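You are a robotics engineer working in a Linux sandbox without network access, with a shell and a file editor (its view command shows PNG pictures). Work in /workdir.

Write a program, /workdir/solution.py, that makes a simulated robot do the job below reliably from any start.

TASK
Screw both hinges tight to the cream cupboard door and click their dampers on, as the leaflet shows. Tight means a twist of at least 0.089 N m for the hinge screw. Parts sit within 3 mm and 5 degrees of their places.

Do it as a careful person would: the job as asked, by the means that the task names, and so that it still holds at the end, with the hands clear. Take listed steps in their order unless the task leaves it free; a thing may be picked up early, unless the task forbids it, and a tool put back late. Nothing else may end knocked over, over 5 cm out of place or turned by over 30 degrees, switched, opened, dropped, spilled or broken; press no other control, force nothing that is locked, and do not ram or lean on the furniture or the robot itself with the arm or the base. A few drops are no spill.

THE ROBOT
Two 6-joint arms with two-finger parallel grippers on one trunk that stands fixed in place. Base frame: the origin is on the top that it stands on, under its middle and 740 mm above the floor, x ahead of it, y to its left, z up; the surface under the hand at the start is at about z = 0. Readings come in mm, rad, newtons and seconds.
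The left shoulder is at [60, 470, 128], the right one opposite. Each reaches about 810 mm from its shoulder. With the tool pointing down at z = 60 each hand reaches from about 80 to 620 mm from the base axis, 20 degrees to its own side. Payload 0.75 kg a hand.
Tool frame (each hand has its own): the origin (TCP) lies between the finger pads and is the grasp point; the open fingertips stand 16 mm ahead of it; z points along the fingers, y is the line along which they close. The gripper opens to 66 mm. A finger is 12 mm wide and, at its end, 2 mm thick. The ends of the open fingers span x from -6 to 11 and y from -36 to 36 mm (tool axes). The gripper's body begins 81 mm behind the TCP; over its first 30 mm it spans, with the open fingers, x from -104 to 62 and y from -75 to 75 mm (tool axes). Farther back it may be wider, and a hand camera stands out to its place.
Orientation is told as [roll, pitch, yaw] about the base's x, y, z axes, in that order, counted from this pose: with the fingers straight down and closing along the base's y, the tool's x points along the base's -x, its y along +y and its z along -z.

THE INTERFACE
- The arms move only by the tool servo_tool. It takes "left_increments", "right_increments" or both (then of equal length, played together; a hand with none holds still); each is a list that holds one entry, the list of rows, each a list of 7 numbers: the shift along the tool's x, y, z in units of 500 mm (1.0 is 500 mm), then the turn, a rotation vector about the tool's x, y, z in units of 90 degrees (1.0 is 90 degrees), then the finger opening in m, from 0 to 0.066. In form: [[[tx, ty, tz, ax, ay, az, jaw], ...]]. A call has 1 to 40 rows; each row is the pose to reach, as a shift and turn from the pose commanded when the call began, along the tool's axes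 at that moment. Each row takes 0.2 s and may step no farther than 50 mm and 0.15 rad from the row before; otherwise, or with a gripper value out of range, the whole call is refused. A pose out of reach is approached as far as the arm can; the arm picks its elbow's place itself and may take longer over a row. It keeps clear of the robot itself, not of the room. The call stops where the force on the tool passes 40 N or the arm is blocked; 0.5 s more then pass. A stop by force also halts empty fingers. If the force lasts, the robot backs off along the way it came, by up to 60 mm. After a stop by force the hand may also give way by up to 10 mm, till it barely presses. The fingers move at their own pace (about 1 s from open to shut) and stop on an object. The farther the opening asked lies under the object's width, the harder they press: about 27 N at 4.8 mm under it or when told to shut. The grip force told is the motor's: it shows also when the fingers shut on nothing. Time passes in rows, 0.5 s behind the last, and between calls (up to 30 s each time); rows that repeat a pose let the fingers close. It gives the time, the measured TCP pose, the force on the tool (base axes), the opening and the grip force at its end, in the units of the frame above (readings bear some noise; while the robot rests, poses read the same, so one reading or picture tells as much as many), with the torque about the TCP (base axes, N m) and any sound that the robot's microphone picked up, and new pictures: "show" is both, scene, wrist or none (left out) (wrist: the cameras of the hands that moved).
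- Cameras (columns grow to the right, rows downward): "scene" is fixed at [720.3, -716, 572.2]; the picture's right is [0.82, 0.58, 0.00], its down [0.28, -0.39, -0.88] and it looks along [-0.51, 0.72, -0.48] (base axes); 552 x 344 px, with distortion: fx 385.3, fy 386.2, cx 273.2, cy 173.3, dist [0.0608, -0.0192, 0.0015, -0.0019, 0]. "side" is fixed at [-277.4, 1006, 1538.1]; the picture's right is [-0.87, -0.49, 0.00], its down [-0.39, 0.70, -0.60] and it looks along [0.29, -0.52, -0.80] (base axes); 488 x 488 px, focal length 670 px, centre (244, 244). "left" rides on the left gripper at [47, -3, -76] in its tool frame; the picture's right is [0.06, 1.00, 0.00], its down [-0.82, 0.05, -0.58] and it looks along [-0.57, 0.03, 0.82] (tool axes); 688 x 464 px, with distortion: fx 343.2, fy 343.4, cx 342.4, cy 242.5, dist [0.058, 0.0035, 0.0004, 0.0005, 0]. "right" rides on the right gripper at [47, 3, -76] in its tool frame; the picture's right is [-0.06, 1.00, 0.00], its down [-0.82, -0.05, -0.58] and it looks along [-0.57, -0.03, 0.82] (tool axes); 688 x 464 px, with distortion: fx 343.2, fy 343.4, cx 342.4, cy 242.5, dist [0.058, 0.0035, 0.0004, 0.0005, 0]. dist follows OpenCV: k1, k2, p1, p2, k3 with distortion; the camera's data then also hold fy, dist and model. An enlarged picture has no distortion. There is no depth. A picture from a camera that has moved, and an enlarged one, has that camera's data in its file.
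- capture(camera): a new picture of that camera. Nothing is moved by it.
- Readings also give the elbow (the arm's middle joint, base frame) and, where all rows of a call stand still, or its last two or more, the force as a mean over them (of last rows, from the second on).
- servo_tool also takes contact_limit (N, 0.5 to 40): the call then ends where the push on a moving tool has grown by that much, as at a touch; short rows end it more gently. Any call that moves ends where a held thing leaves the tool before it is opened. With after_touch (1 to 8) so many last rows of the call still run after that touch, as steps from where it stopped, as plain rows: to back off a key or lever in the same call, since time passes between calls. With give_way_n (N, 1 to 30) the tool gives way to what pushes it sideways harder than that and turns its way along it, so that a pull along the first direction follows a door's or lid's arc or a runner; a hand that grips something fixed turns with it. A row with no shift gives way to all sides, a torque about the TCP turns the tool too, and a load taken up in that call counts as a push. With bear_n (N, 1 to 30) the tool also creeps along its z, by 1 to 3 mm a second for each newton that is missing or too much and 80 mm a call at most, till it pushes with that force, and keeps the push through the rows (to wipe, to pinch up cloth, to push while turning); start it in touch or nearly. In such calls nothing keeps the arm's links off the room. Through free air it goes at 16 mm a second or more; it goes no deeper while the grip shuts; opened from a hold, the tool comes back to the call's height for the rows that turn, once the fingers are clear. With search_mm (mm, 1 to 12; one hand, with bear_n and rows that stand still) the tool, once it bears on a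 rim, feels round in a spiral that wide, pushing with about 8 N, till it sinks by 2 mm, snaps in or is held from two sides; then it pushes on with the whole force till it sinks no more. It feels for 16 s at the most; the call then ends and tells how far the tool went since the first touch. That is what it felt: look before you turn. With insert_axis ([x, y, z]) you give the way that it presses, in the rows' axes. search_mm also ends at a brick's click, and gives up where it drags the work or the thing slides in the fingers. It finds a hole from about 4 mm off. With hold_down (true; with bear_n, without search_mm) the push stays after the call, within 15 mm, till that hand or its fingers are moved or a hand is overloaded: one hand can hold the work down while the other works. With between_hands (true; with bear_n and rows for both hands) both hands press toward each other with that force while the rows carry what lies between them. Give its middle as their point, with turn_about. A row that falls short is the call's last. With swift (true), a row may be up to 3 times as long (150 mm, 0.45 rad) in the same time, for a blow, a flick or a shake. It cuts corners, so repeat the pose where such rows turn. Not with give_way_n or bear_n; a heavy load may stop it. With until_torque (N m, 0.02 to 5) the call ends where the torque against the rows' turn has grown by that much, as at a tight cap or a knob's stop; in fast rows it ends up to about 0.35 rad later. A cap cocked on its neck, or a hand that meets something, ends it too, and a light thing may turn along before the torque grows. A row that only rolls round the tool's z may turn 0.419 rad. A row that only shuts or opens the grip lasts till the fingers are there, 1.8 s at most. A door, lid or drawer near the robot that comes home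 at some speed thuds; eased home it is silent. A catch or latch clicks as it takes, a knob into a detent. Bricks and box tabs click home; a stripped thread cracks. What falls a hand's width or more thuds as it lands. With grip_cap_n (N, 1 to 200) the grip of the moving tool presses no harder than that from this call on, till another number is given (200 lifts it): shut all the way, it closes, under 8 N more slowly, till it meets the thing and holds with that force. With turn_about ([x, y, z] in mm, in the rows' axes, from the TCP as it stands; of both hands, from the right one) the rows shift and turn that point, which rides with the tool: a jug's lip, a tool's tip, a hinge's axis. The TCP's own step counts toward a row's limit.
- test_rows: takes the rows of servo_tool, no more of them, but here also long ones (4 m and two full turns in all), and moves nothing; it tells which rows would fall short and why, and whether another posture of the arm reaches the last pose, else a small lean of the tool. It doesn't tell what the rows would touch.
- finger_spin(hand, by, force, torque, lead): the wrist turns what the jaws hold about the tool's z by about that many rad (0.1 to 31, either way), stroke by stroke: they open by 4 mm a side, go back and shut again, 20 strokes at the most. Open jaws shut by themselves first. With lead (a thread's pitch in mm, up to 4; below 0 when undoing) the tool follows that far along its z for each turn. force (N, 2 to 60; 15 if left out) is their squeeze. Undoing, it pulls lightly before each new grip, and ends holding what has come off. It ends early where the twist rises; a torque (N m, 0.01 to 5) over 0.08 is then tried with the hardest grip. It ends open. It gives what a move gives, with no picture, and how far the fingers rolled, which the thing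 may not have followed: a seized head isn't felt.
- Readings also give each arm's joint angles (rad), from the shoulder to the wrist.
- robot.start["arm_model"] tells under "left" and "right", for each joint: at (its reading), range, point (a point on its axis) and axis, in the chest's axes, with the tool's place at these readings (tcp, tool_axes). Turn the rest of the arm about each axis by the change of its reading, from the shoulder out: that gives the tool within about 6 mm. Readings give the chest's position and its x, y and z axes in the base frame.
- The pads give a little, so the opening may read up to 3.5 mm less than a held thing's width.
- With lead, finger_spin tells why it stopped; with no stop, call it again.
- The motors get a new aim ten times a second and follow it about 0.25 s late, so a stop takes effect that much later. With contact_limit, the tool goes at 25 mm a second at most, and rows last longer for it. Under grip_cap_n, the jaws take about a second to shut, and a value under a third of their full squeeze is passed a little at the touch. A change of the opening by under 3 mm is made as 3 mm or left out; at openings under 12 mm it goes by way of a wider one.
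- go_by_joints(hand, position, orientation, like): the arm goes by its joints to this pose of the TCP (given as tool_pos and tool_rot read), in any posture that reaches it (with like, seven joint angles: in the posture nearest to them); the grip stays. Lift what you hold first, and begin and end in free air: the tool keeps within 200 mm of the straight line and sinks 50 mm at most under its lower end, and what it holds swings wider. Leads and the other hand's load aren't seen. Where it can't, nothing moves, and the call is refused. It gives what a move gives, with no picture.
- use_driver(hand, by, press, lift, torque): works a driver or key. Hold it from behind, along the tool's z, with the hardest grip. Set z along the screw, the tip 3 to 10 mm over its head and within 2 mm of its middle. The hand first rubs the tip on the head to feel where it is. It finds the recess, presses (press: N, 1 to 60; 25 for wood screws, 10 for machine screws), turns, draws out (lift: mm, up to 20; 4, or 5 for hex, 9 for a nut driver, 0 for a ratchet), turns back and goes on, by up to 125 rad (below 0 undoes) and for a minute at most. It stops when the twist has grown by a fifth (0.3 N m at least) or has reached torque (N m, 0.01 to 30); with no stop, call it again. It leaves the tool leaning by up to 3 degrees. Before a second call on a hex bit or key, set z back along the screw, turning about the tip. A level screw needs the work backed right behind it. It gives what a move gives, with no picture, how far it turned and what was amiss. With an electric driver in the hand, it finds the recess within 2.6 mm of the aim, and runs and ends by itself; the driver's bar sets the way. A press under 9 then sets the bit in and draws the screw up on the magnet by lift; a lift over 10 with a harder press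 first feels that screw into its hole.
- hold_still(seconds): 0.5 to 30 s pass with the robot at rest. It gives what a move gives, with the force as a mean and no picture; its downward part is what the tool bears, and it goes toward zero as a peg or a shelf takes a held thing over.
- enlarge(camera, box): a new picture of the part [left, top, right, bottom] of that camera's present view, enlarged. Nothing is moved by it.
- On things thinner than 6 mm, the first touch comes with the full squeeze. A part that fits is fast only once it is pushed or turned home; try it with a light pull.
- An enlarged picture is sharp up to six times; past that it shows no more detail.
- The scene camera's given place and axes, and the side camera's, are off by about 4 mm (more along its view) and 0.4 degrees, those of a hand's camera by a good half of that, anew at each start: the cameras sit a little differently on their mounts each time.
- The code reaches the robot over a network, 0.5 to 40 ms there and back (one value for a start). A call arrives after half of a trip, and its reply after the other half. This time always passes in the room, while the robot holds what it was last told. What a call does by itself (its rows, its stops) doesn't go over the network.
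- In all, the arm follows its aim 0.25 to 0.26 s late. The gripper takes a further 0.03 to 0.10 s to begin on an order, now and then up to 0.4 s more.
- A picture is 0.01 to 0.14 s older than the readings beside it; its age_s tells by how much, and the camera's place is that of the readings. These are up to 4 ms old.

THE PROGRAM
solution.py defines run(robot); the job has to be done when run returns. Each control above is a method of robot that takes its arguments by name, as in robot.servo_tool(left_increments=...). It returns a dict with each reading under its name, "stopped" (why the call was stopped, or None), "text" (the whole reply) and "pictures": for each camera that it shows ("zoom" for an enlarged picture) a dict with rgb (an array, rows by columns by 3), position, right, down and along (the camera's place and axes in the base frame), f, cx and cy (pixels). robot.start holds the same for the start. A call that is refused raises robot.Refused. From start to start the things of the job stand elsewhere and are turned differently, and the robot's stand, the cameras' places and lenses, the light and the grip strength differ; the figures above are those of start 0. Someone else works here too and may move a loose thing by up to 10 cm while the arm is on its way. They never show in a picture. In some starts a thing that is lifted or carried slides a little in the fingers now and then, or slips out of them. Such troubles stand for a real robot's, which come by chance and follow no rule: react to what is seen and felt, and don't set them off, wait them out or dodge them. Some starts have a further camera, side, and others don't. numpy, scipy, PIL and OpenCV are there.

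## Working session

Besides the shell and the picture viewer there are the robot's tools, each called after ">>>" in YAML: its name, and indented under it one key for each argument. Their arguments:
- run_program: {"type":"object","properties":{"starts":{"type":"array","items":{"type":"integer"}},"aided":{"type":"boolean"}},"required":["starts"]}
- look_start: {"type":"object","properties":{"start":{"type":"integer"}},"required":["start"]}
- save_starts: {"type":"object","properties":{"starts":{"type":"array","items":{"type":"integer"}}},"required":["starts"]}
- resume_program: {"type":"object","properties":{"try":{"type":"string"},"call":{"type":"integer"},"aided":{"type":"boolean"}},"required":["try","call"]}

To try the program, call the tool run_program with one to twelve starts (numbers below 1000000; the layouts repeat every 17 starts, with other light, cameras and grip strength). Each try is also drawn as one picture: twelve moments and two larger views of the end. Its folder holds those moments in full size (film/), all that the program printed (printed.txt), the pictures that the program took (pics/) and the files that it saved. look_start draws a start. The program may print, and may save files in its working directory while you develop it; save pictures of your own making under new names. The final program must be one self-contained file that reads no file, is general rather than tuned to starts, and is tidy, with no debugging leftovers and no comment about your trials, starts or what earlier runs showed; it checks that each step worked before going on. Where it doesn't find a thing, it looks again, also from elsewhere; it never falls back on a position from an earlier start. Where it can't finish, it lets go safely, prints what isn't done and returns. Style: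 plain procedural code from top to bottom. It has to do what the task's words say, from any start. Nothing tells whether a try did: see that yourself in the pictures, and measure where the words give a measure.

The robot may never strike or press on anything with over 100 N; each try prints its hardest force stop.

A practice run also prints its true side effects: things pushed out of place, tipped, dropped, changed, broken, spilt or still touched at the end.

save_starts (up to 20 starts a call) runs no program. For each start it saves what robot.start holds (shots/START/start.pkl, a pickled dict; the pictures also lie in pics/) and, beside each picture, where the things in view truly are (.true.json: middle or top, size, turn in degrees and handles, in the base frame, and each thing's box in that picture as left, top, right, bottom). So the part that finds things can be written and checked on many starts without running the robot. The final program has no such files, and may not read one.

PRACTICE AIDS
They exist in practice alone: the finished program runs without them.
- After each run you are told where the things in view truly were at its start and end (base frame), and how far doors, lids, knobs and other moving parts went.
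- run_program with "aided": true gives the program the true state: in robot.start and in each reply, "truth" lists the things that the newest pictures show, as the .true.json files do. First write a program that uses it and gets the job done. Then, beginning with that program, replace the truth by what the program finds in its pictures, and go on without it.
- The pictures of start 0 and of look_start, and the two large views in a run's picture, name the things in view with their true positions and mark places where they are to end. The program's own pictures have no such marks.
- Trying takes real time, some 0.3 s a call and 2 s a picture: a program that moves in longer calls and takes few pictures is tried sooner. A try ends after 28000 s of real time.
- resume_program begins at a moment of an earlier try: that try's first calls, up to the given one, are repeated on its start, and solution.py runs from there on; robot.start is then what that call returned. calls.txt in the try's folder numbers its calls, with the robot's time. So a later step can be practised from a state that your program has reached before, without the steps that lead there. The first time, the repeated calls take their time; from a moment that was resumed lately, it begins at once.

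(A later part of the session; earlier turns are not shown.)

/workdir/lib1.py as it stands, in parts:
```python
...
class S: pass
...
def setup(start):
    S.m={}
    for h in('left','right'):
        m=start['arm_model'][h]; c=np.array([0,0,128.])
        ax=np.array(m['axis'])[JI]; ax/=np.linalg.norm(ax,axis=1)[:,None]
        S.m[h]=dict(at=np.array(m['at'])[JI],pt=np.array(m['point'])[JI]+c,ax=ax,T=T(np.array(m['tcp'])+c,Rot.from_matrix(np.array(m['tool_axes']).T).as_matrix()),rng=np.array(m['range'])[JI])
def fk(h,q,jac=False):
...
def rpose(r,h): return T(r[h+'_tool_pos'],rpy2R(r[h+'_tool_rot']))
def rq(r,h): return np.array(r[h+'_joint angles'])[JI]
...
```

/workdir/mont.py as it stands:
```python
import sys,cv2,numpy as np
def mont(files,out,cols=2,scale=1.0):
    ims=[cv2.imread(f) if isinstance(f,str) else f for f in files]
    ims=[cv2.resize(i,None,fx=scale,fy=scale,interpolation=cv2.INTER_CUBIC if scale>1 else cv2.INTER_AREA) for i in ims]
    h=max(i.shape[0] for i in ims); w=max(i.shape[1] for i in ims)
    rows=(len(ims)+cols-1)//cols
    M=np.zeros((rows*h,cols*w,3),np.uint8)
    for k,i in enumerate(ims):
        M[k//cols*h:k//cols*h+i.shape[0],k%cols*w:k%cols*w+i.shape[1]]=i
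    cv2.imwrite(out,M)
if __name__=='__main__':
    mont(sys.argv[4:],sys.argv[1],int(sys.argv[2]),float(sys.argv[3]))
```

View /workdir/v/a.png

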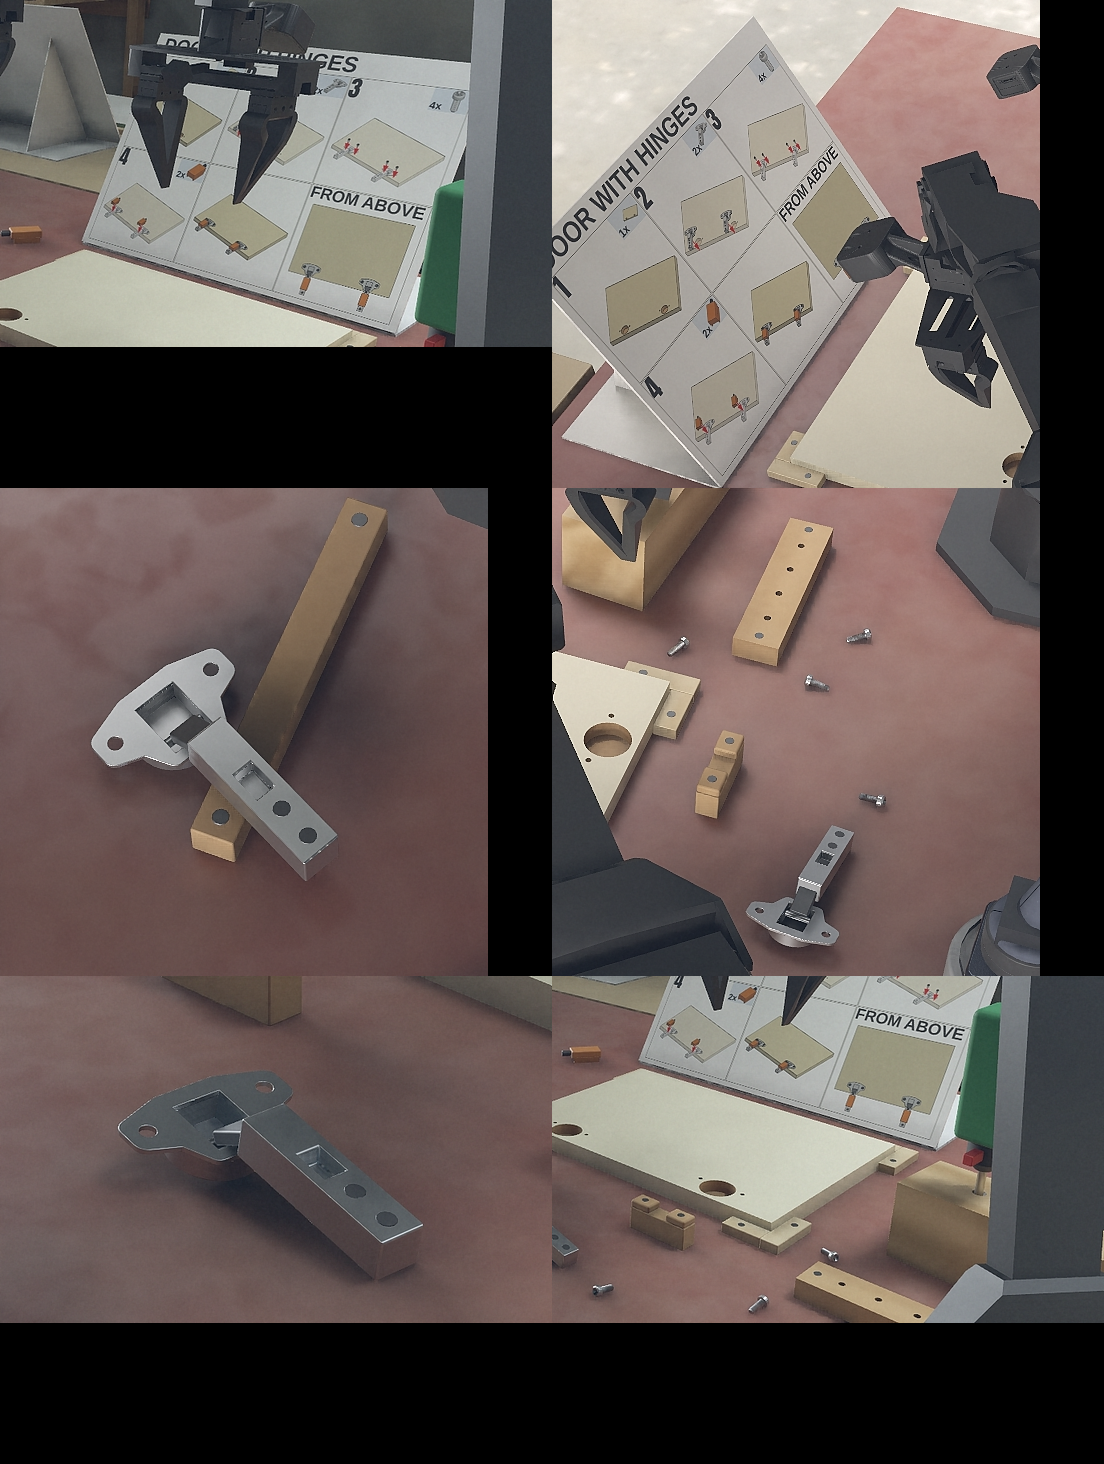

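View /workdir/v/b.png

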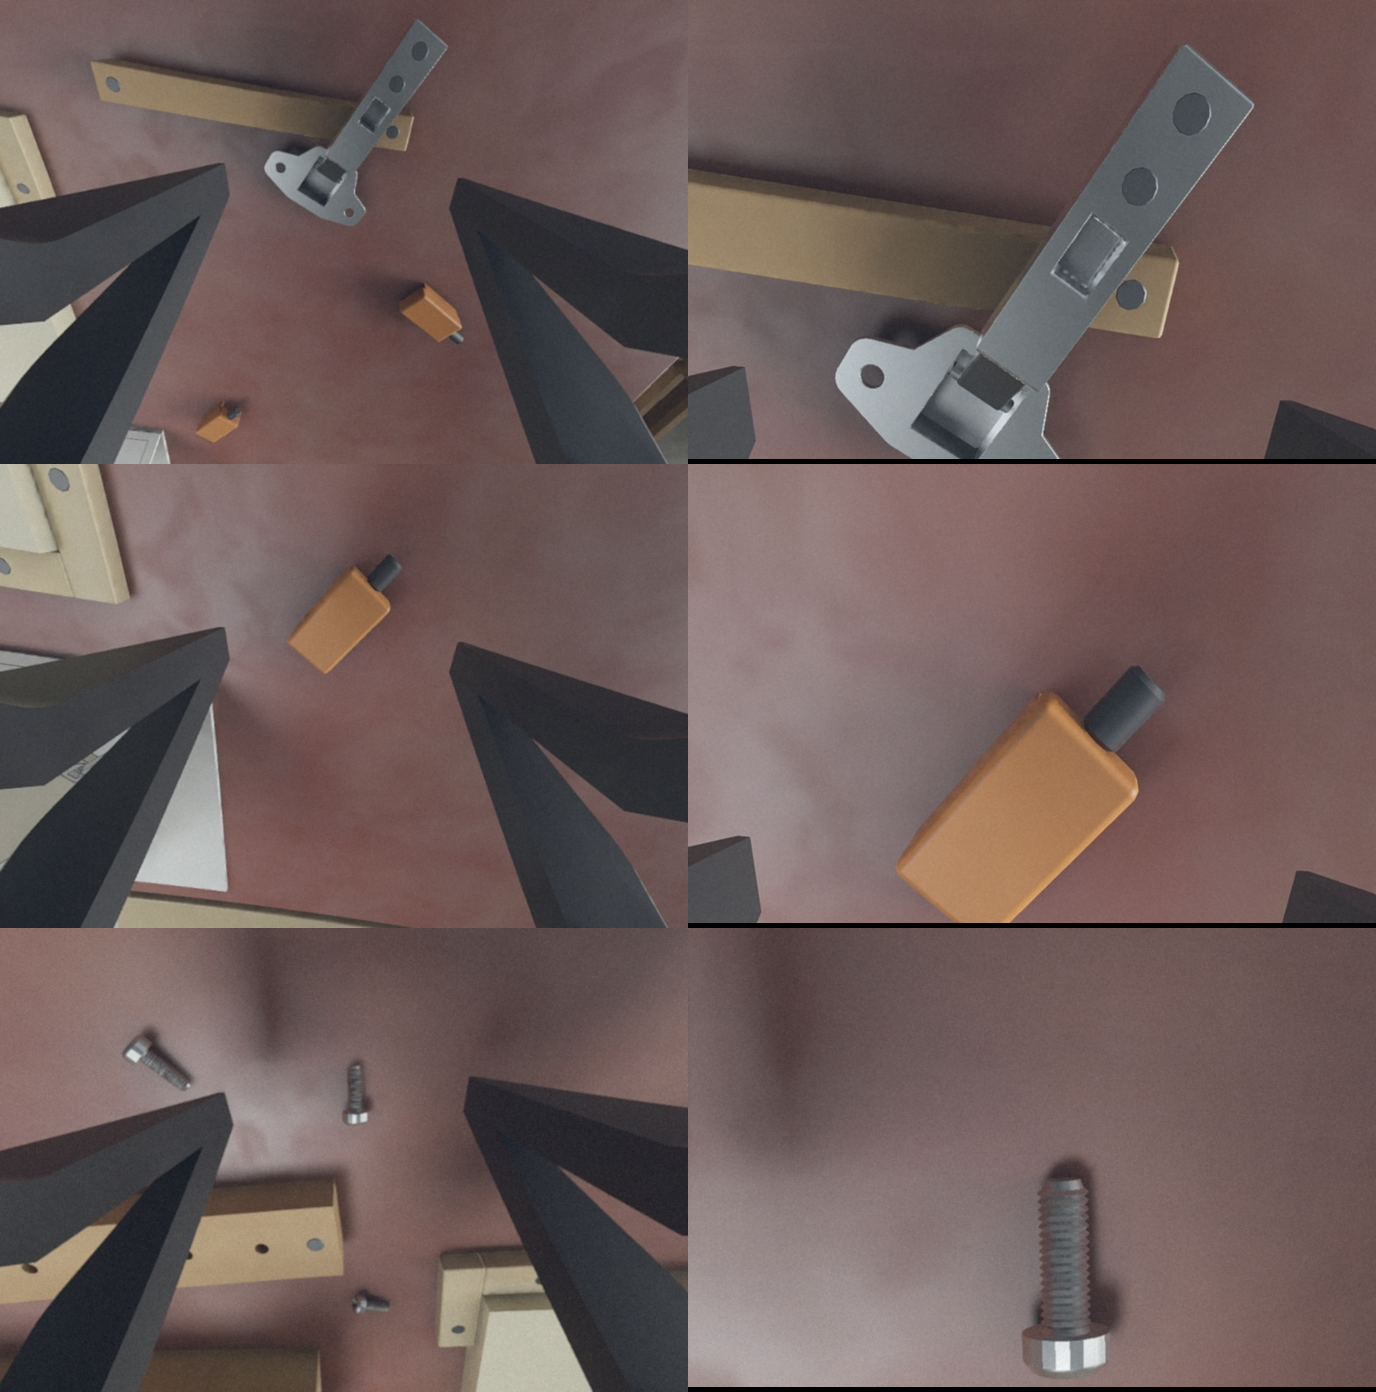

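```bash
cd /workdir; cat > t.py <<'E'
from lib1 import *
st=pickle.load(open('shots/0/start.pkl','rb')); setup(st)
np.set_printoptions(precision=4)
for h in('left','right'):
    m=S.m[h]; print(h); print(m['at']); print(m['rng'].T)
    q=np.zeros(6); M,J,A,P=fk(h,q,True); print(np.c_[A,P]); print(M)
st=pickle.load(open('shots/5/start.pkl','rb')); setup(st)
M,J,A,P=fk('left',np.zeros(6),True); print(np.c_[A,P]); print(M); print(st['chest position'],st['chest axes'])
print(st.keys()); print(st['pictures']['left'].keys())
E
python3 t.py
```

```text
left
[ 0.8549 -0.0436  1.3945  0.0009  1.8116  0.8501]
[[-3.0543 -1.8151  0.0349 -3.0543 -1.8326 -3.0543]
 [ 3.0543  1.2217  3.1067  3.0543  2.1991  3.0543]]
[[  0.       0.      -1.      60.     470.      80.    ]
 [  0.       1.       0.      60.     470.     128.    ]
 [  0.       1.       0.     119.5044 469.9644 428.0902]
 [  0.0001  -0.      -1.     119.5515 470.0183 628.1739]
 [  0.0001   1.      -0.0001 119.5524 470.0026 728.1149]
 [  0.0001  -0.0001  -1.     119.5506 470.021  832.8379]]
[[  1.       0.0009  -0.0009 119.4828]
 [ -0.0009   1.       0.0001 469.9905]
 [  0.0009  -0.0001   1.     927.857 ]
 [  0.       0.       0.       1.    ]]
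right
[1.106  0.6009 0.7444 0.0037 1.8213 1.0966]
[[-3.0543 -1.8151  0.0349 -3.0543 -1.8326 -3.0543]
 [ 3.0543  1.2217  3.1067  3.0543  2.1991  3.0543]]
[[   0.        0.        1.       60.     -470.       80.    ]
 [  -0.        1.        0.       60.     -470.      128.    ]
 [  -0.        1.       -0.      119.4941 -469.9785  427.9919]
 [  -0.        0.0001    1.      119.5225 -469.9841  628.0352]
 [  -0.        1.       -0.0001  119.4779 -470.0091  728.0245]
 [   0.0001    0.        1.      119.5031 -470.0219  832.7584]]
[[   1.       -0.001    -0.0007  119.4426]
 [   0.001     1.        0.0001 -469.9422]
 [   0.0007   -0.0001    1.      927.7862]
 [   0.        0.        0.        1.    ]]
[[  0.       0.      -1.      60.     470.      80.    ]
 [  0.       1.       0.      60.     470.     128.    ]
 [  0.       1.       0.     119.6208 469.9965 428.0552]
 [ -0.0001   0.0001  -1.     119.5898 470.016  627.9926]
 [ -0.       1.       0.0001 119.6261 469.9522 728.0276]
 [  0.0001   0.0001  -1.     119.6583 469.9908 832.7553]]
[[  1.       0.0008  -0.0009 119.6169]
 [ -0.0008   1.      -0.0001 469.9878]
 [  0.0009   0.0001   1.     927.7791]
 [  0.       0.       0.       1.    ]]
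[-0.3, -0.1, 128.0] [[1.0, 0.0, 0.0], [0.0, 1.0, 0.0], [0.0, 0.0, 1.0]]
dict_keys(['stopped', 'text', 'time', 'left_tool_pos', 'left_tool_rot', 'left_ft_force', 'left_moment', 'left_grip_width', 'left_gripper_force', 'left_joint angles', 'left_elbow', 'right_tool_pos', 'right_tool_rot', 'right_ft_force', 'right_moment', 'right_grip_width', 'right_gripper_force', 'right_joint angles', 'right_elbow', 'chest position', 'chest axes', 'pictures', 'arm_model'])
dict_keys(['position', 'right', 'down', 'along', 'f', 'cx', 'cy', 'fy', 'dist', 'model', 'age_s', 'rgb'])
```

```bash
cd /workdir; ls runs/010_start6/pics | grep png | tr '\n' ' '; python3 mont.py v/a.png 2 1 $(ls runs/010_start6/pics/*left.png | tail -2) runs/010_start6/film/$(ls runs/010_start6/film | tail -1) runs/010_start6/film/$(ls runs/010_start6/film | tail -2 | head -1); ls runs/010_start6/film; tail -5 runs/010_start6/printed.txt | cut -c1-400
```

```text
000_left.png 000_right.png 000_scene.png 000_side.png 006_right.png 007_zoom.png 008_zoom.png 010_right.png 011_zoom.png 012_zoom.png 015_right.png 016_zoom.png 017_zoom.png 019_right.png 020_zoom.png 021_zoom.png 023_right.png 024_zoom.png 025_zoom.png 030_left.png 031_zoom.png 034_left.png 035_zoom.png 00_0s.png
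01_0s.png
02_6s.png
03_6s.png
04_13s.png
05_13s.png
06_20s.png
07_20s.png
08_28s.png
09_28s.png
10_28s.png
11_28s.png
right_gripper_force: 0.0
right_joint angles: [0.942, 0.791, 0.0, 0.976, 0.002, 1.421, 0.946]
right_elbow: [210.1, -264.1, 296.8]
chest position: [0.0, 0.0, 127.9]
chest axes: [[1.0, 0.0, 0.0], [0.0, 1.0, 0.0], [0.0, 0.0, 1.0]]
```

View /workdir/v/a.png

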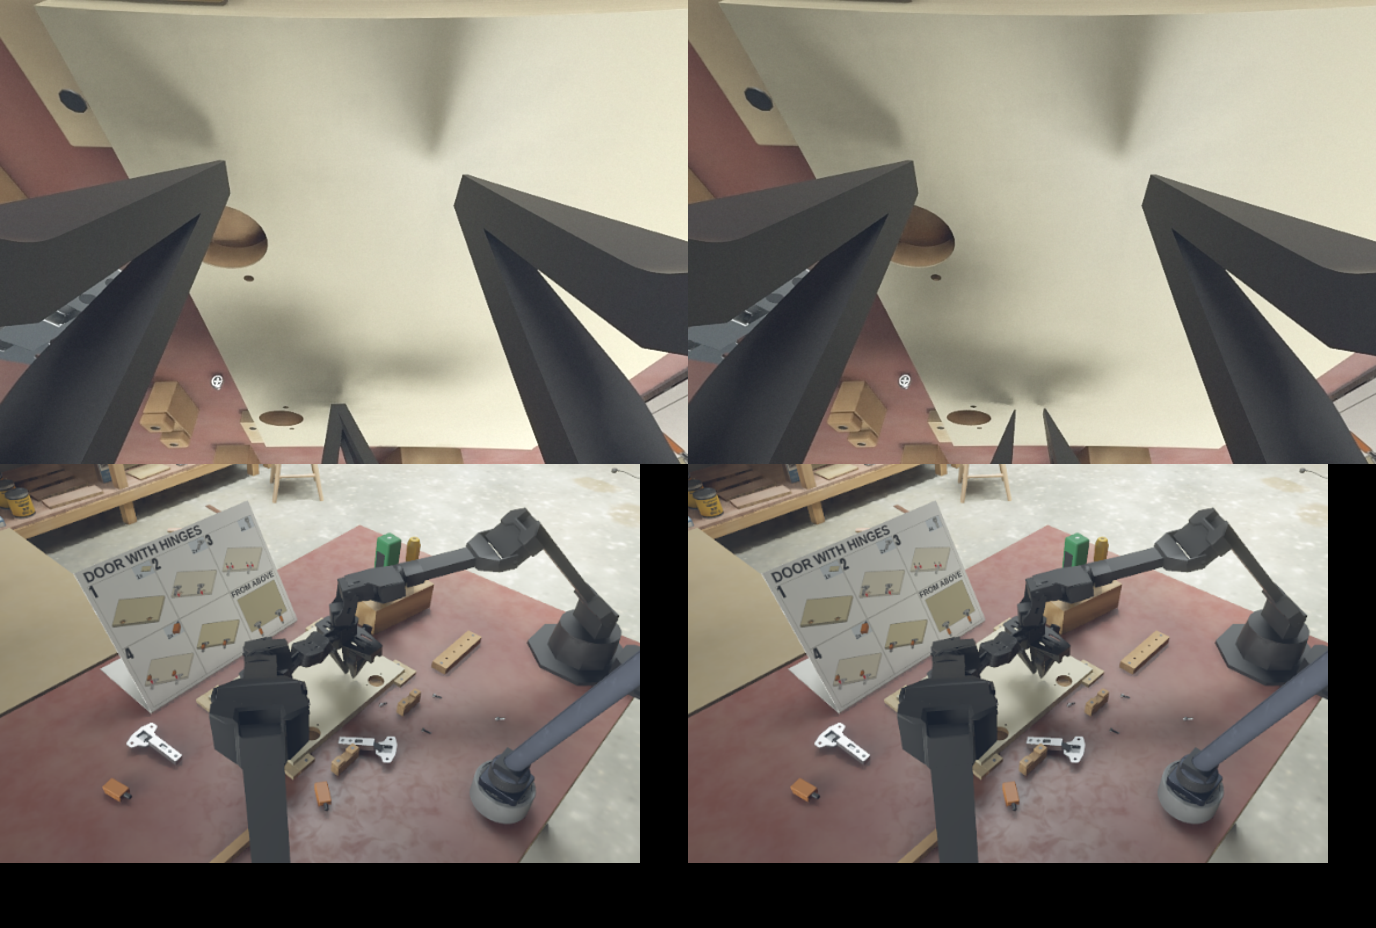

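```bash
mkdir -p /workdir/src; cd /workdir; cat > src/a_geometry.py <<'E'
"""Fits two cup hinges to the cupboard door, screws them tight and clicks their dampers on.

Lengths are in mm and angles in rad. Poses are 4 x 4 matrices in the work frame: its origin
lies on the table under the middle of the door, x points away from the robot and z up.
"""
import cv2
import numpy as np
from scipy import ndimage
from scipy.optimize import least_squares
from scipy.spatial.transform import Rotation

# ---------------------------------------------------------------- geometry

UP = np.array([0.0, 0.0, 1.0])
DOWN = np.diag([-1.0, 1.0, -1.0])
inverse = np.linalg.inv
norm = np.linalg.norm


def turn(vector):
    return cv2.Rodrigues(np.array(vector, float))[0]


def turn_vector(rotation):
    return Rotation.from_matrix(rotation).as_rotvec()


def about_y(angle):
    c, s = np.cos(angle), np.sin(angle)
    return np.array([[c, 0, s], [0, 1, 0], [-s, 0, c]])


def about_z(angle):
    c, s = np.cos(angle), np.sin(angle)
    return np.array([[c, -s, 0], [s, c, 0], [0, 0, 1]])


def pose(position=(0, 0, 0), rotation=np.eye(3)):
    matrix = np.eye(4)
    matrix[:3, :3] = rotation
    matrix[:3, 3] = position
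    return matrix


def apply(frame, points):
    return np.asarray(points, float) @ frame[:3, :3].T + frame[:3, 3]


def shifted(frame, shift):
    return pose(frame[:3, 3] + shift, frame[:3, :3])


def nudged(frame, change):
    """The frame moved by a shift and turned by a rotation vector about its own origin."""
    return pose(frame[:3, 3] + change[:3], turn(change[3:]) @ frame[:3, :3])


def gap(goal, frame):
    """The change that nudges the frame onto the goal."""
    return np.r_[goal[:3, 3] - frame[:3, 3], turn_vector(goal[:3, :3] @ frame[:3, :3].T)]


def wrap(angle):
    return (angle + np.pi) % (2 * np.pi) - np.pi


def heading(vector):
    return np.arctan2(vector[1], vector[0])


def level(angle):
    return np.array([np.cos(angle), np.sin(angle), 0.0])


def attitude(yaw, pitch=0.0, roll=0.0):
    """A tool rotation. At a positive pitch the fingers point back, toward the hand camera's side."""
    return about_z(yaw) @ about_y(pitch) @ turn([roll, 0, 0]) @ DOWN


def grid(xs, ys, zs):
    return np.stack(np.meshgrid(xs, ys, zs, indexing='ij'), -1).reshape(-1, 3).astype(float)


# ---------------------------------------------------------------- the arms' kinematics

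SHOULDER = {'left': np.array([60.0, 470.0, 128.0]), 'right': np.array([60.0, -470.0, 128.0])}
UPPER_ARM = np.array([59.5, 0.0, 300.0])
FOREARM = 300.0
HAND = 199.8
LOWEST = np.array([-3.05, -1.81, 0.42, -3.05, 0.2, -3.05])
HIGHEST = np.array([3.05, 1.22, 3.1, 3.05, 2.19, 3.05])
MOUNT = {'left': pose([47, -2.8, -75.7], turn([-0.48984, -0.4622, 1.4595])),
         'right': pose([47, 2.8, -75.7], turn([-0.46875, -0.4986, 1.5743]))}


def chain(side, q):
    """Elbow, wrist, tool pose and joint axes in the base frame, as the motors read them."""
    waist = about_z(q[0])
    forearm = waist @ about_y(q[1] + q[2])
    rolled = forearm @ about_z(q[3])
    hand = rolled @ about_y(q[4]) @ about_z(q[5])
    elbow = SHOULDER[side] + waist @ about_y(q[1]) @ UPPER_ARM
    wrist = elbow + FOREARM * forearm[:, 2]
    axes = np.array([UP, waist[:, 1], waist[:, 1], forearm[:, 2], rolled[:, 1], hand[:, 2]])
    return elbow, wrist, pose(wrist + HAND * hand[:, 2], hand), axes


def forward(side, q):
    return chain(side, q)[2]


def backward(side, tool):
    """The elbow-up joint angles for a tool pose; beyond reach the arm comes out straight."""
    reach = tool[:3, 3] - HAND * tool[:3, 2] - SHOULDER[side]
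    upper, span = norm(UPPER_ARM), norm(reach)
    kink = np.arctan2(UPPER_ARM[0], UPPER_ARM[2])
    bend = np.arccos(np.clip((span ** 2 - upper ** 2 - FOREARM ** 2) / (2 * upper * FOREARM), -1, 1))
    lift = np.arctan2(norm(reach[:2]), reach[2]) - np.arctan2(FOREARM * np.sin(bend), upper + FOREARM * np.cos(bend))
    rest = (about_z(heading(reach)) @ about_y(lift + bend)).T @ tool[:3, :3]
    return np.array([heading(reach), lift - kink, bend + kink, heading(rest[:, 2]),
                     np.arccos(np.clip(rest[2, 2], -1, 1)), np.arctan2(rest[2, 1], -rest[2, 0])])


def loads(side, q):
    """The torque of the arm's own weight on each joint, roughly, in N m."""
    elbow, wrist, tool, axes = chain(side, q)
    masses = np.array([1.0, 0.9, 0.8])
    centres = np.array([(SHOULDER[side] + elbow) / 2, (elbow + wrist) / 2, apply(tool, [-10, 0, 80 - HAND])])
    pivots = np.array([SHOULDER[side], SHOULDER[side], elbow, wrist, wrist, wrist])
    carried = np.array([[1, 1, 1], [1, 1, 1], [0, 1, 1], [0, 0, 1], [0, 0, 1], [0, 0, 1]]) * masses
    levers = carried @ centres - carried.sum(1)[:, None] * pivots
    return 9.81e-3 * (axes[:, 1] * levers[:, 0] - axes[:, 0] * levers[:, 1])


def tool_at(arm, q):
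    """Where the tool truly is when the motors read q."""
    true = q + arm['offset'] + arm['flex'] * loads(arm['side'], q)
    return arm['base'] @ forward(arm['side'], true)


def joints_for(arm, tool):
    """What the motors read when the tool truly is at this pose."""
    q = backward(arm['side'], inverse(arm['base']) @ tool) - arm['offset']
    return q - arm['flex'] * loads(arm['side'], q)


def within_range(q, margin=0.05):
    return bool(np.all(q > LOWEST + margin) and np.all(q < HIGHEST - margin))


def tool_now(arm):
    return tool_at(arm, arm['q'])


def camera_now(arm):
    return tool_now(arm) @ arm['mount']


E
cat > t.py <<'E'
exec(open('src/a_geometry.py').read())
import pickle,lib1
np.set_printoptions(precision=2,suppress=True,linewidth=200)
for R in('006_start6','006_start11','005_start1','005_start2'):
  L=pickle.load(open(f'runs/{R}/log.pkl','rb'))
  for h in('left','right'):
    D=[];prev=None;E=[]
    for n,k,r,c in L:
        if 'left_tool_pos' not in r: continue
        q=backward(h,lib1.rpose(r,h)); s=np.array([-1,1,1,-1,1,-1]) if h=='left' else 1
        E.append(q-lib1.rq(r,h)*s)
        if h in c and n=='servo_tool' and h+'_increments' in k and not any('out of reach' in x for x in r):
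            qc=backward(h,c[h]); lag=qc-q
            if abs(lag).max()<.06: D.append((lag*1000,loads(h,q),q-prev,q))
        prev=q
    lag,g,d,q=map(np.array,zip(*D))
    print(R,h,len(D),'ik err',np.median(E,0)*1000)
    if not R.startswith('006'): continue
    for j in range(6):
        m=abs(d[:,j])>.03; s=np.sign(d[m,j]); G=g[m,j]
        A=np.c_[s*0+1,G,s,s*abs(G)] if j in(1,2,3,4) else np.c_[s*0+1,s]
        x=np.linalg.lstsq(A,lag[m,j],rcond=None)[0]; print('   ',j,m.sum(),x,'sd',np.std(lag[m,j]-A@x).round(2),'g',G.min().round(2),G.max().round(2))
E
python3 t.py
```

```text
006_start6 left 46 ik err [ 0.57  0.5  -1.28 -0.24 -0.12 -1.02]
    0 42 [-0.14  2.47] sd 2.86 g 0.0 0.0
    1 46 [-4.56 -1.55  4.53  0.9 ] sd 6.42 g 3.32 9.08
    2 42 [-27.34   4.07 -11.8    5.08] sd 8.66 g 3.43 3.92
    3 42 [  0.17 -10.68   2.55   2.14] sd 1.99 g -0.32 0.31
    4 44 [  1.43 -11.2    1.29   2.54] sd 5.44 g -0.06 0.33
    5 46 [-0.85  5.11] sd 3.6 g -0.02 0.03
006_start6 right 45 ik err [ 0.42 -0.2   0.19 -1.36 -0.61  1.15]
    0 39 [0.07 3.93] sd 2.16 g 0.0 0.0
    1 40 [-13.41  -0.79  -4.26   2.03] sd 5.34 g 5.25 9.22
    2 43 [-77.89  18.14  31.32  -6.26] sd 7.83 g 3.54 3.94
    3 43 [  1.33 -23.25   2.82  -8.43] sd 1.84 g -0.19 0.33
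    4 45 [  3.28 -32.12   1.68  -9.23] sd 4.77 g -0.0 0.33
    5 43 [0.45 6.76] sd 3.87 g -0.03 0.02
006_start11 left 46 ik err [-0.06 -0.35 -1.01  0.91  0.03 -0.57]
    0 42 [-0.45  2.94] sd 2.53 g 0.0 0.0
    1 45 [-8.88 -0.82 -0.57  1.49] sd 6.16 g 3.33 9.08
    2 41 [-108.61   25.54    2.35    1.06] sd 7.62 g 3.45 3.92
    3 42 [-0.63 -6.78  2.77  1.34] sd 2.94 g -0.32 0.31
    4 43 [  2.53 -18.35   0.02  12.64] sd 4.99 g -0.06 0.32
    5 46 [-0.94  5.06] sd 4.1 g -0.02 0.03
006_start11 right 45 ik err [ 0.14  0.37 -0.27 -0.96 -0.64  1.13]
    0 39 [0.23 4.44] sd 2.25 g 0.0 0.0
    1 40 [ 7.25 -3.74 14.77 -0.37] sd 6.54 g 5.29 9.23
    2 43 [  43.14  -13.75 -118.89   33.33] sd 9.45 g 3.53 3.94
    3 43 [  0.65 -20.43   3.87 -17.91] sd 2.39 g -0.2 0.33
    4 45 [  0.09 -10.73  -0.57   9.79] sd 5.95 g -0.0 0.33
    5 43 [0.74 3.93] sd 3.71 g -0.03 0.02Traceback (most recent call last):
  File "/workdir/t.py", line 16, in <module>
    lag,g,d,q=map(np.array,zip(*D))
    ^^^^^^^^^
ValueError: not enough values to unpack (expected 4, got 0)
```

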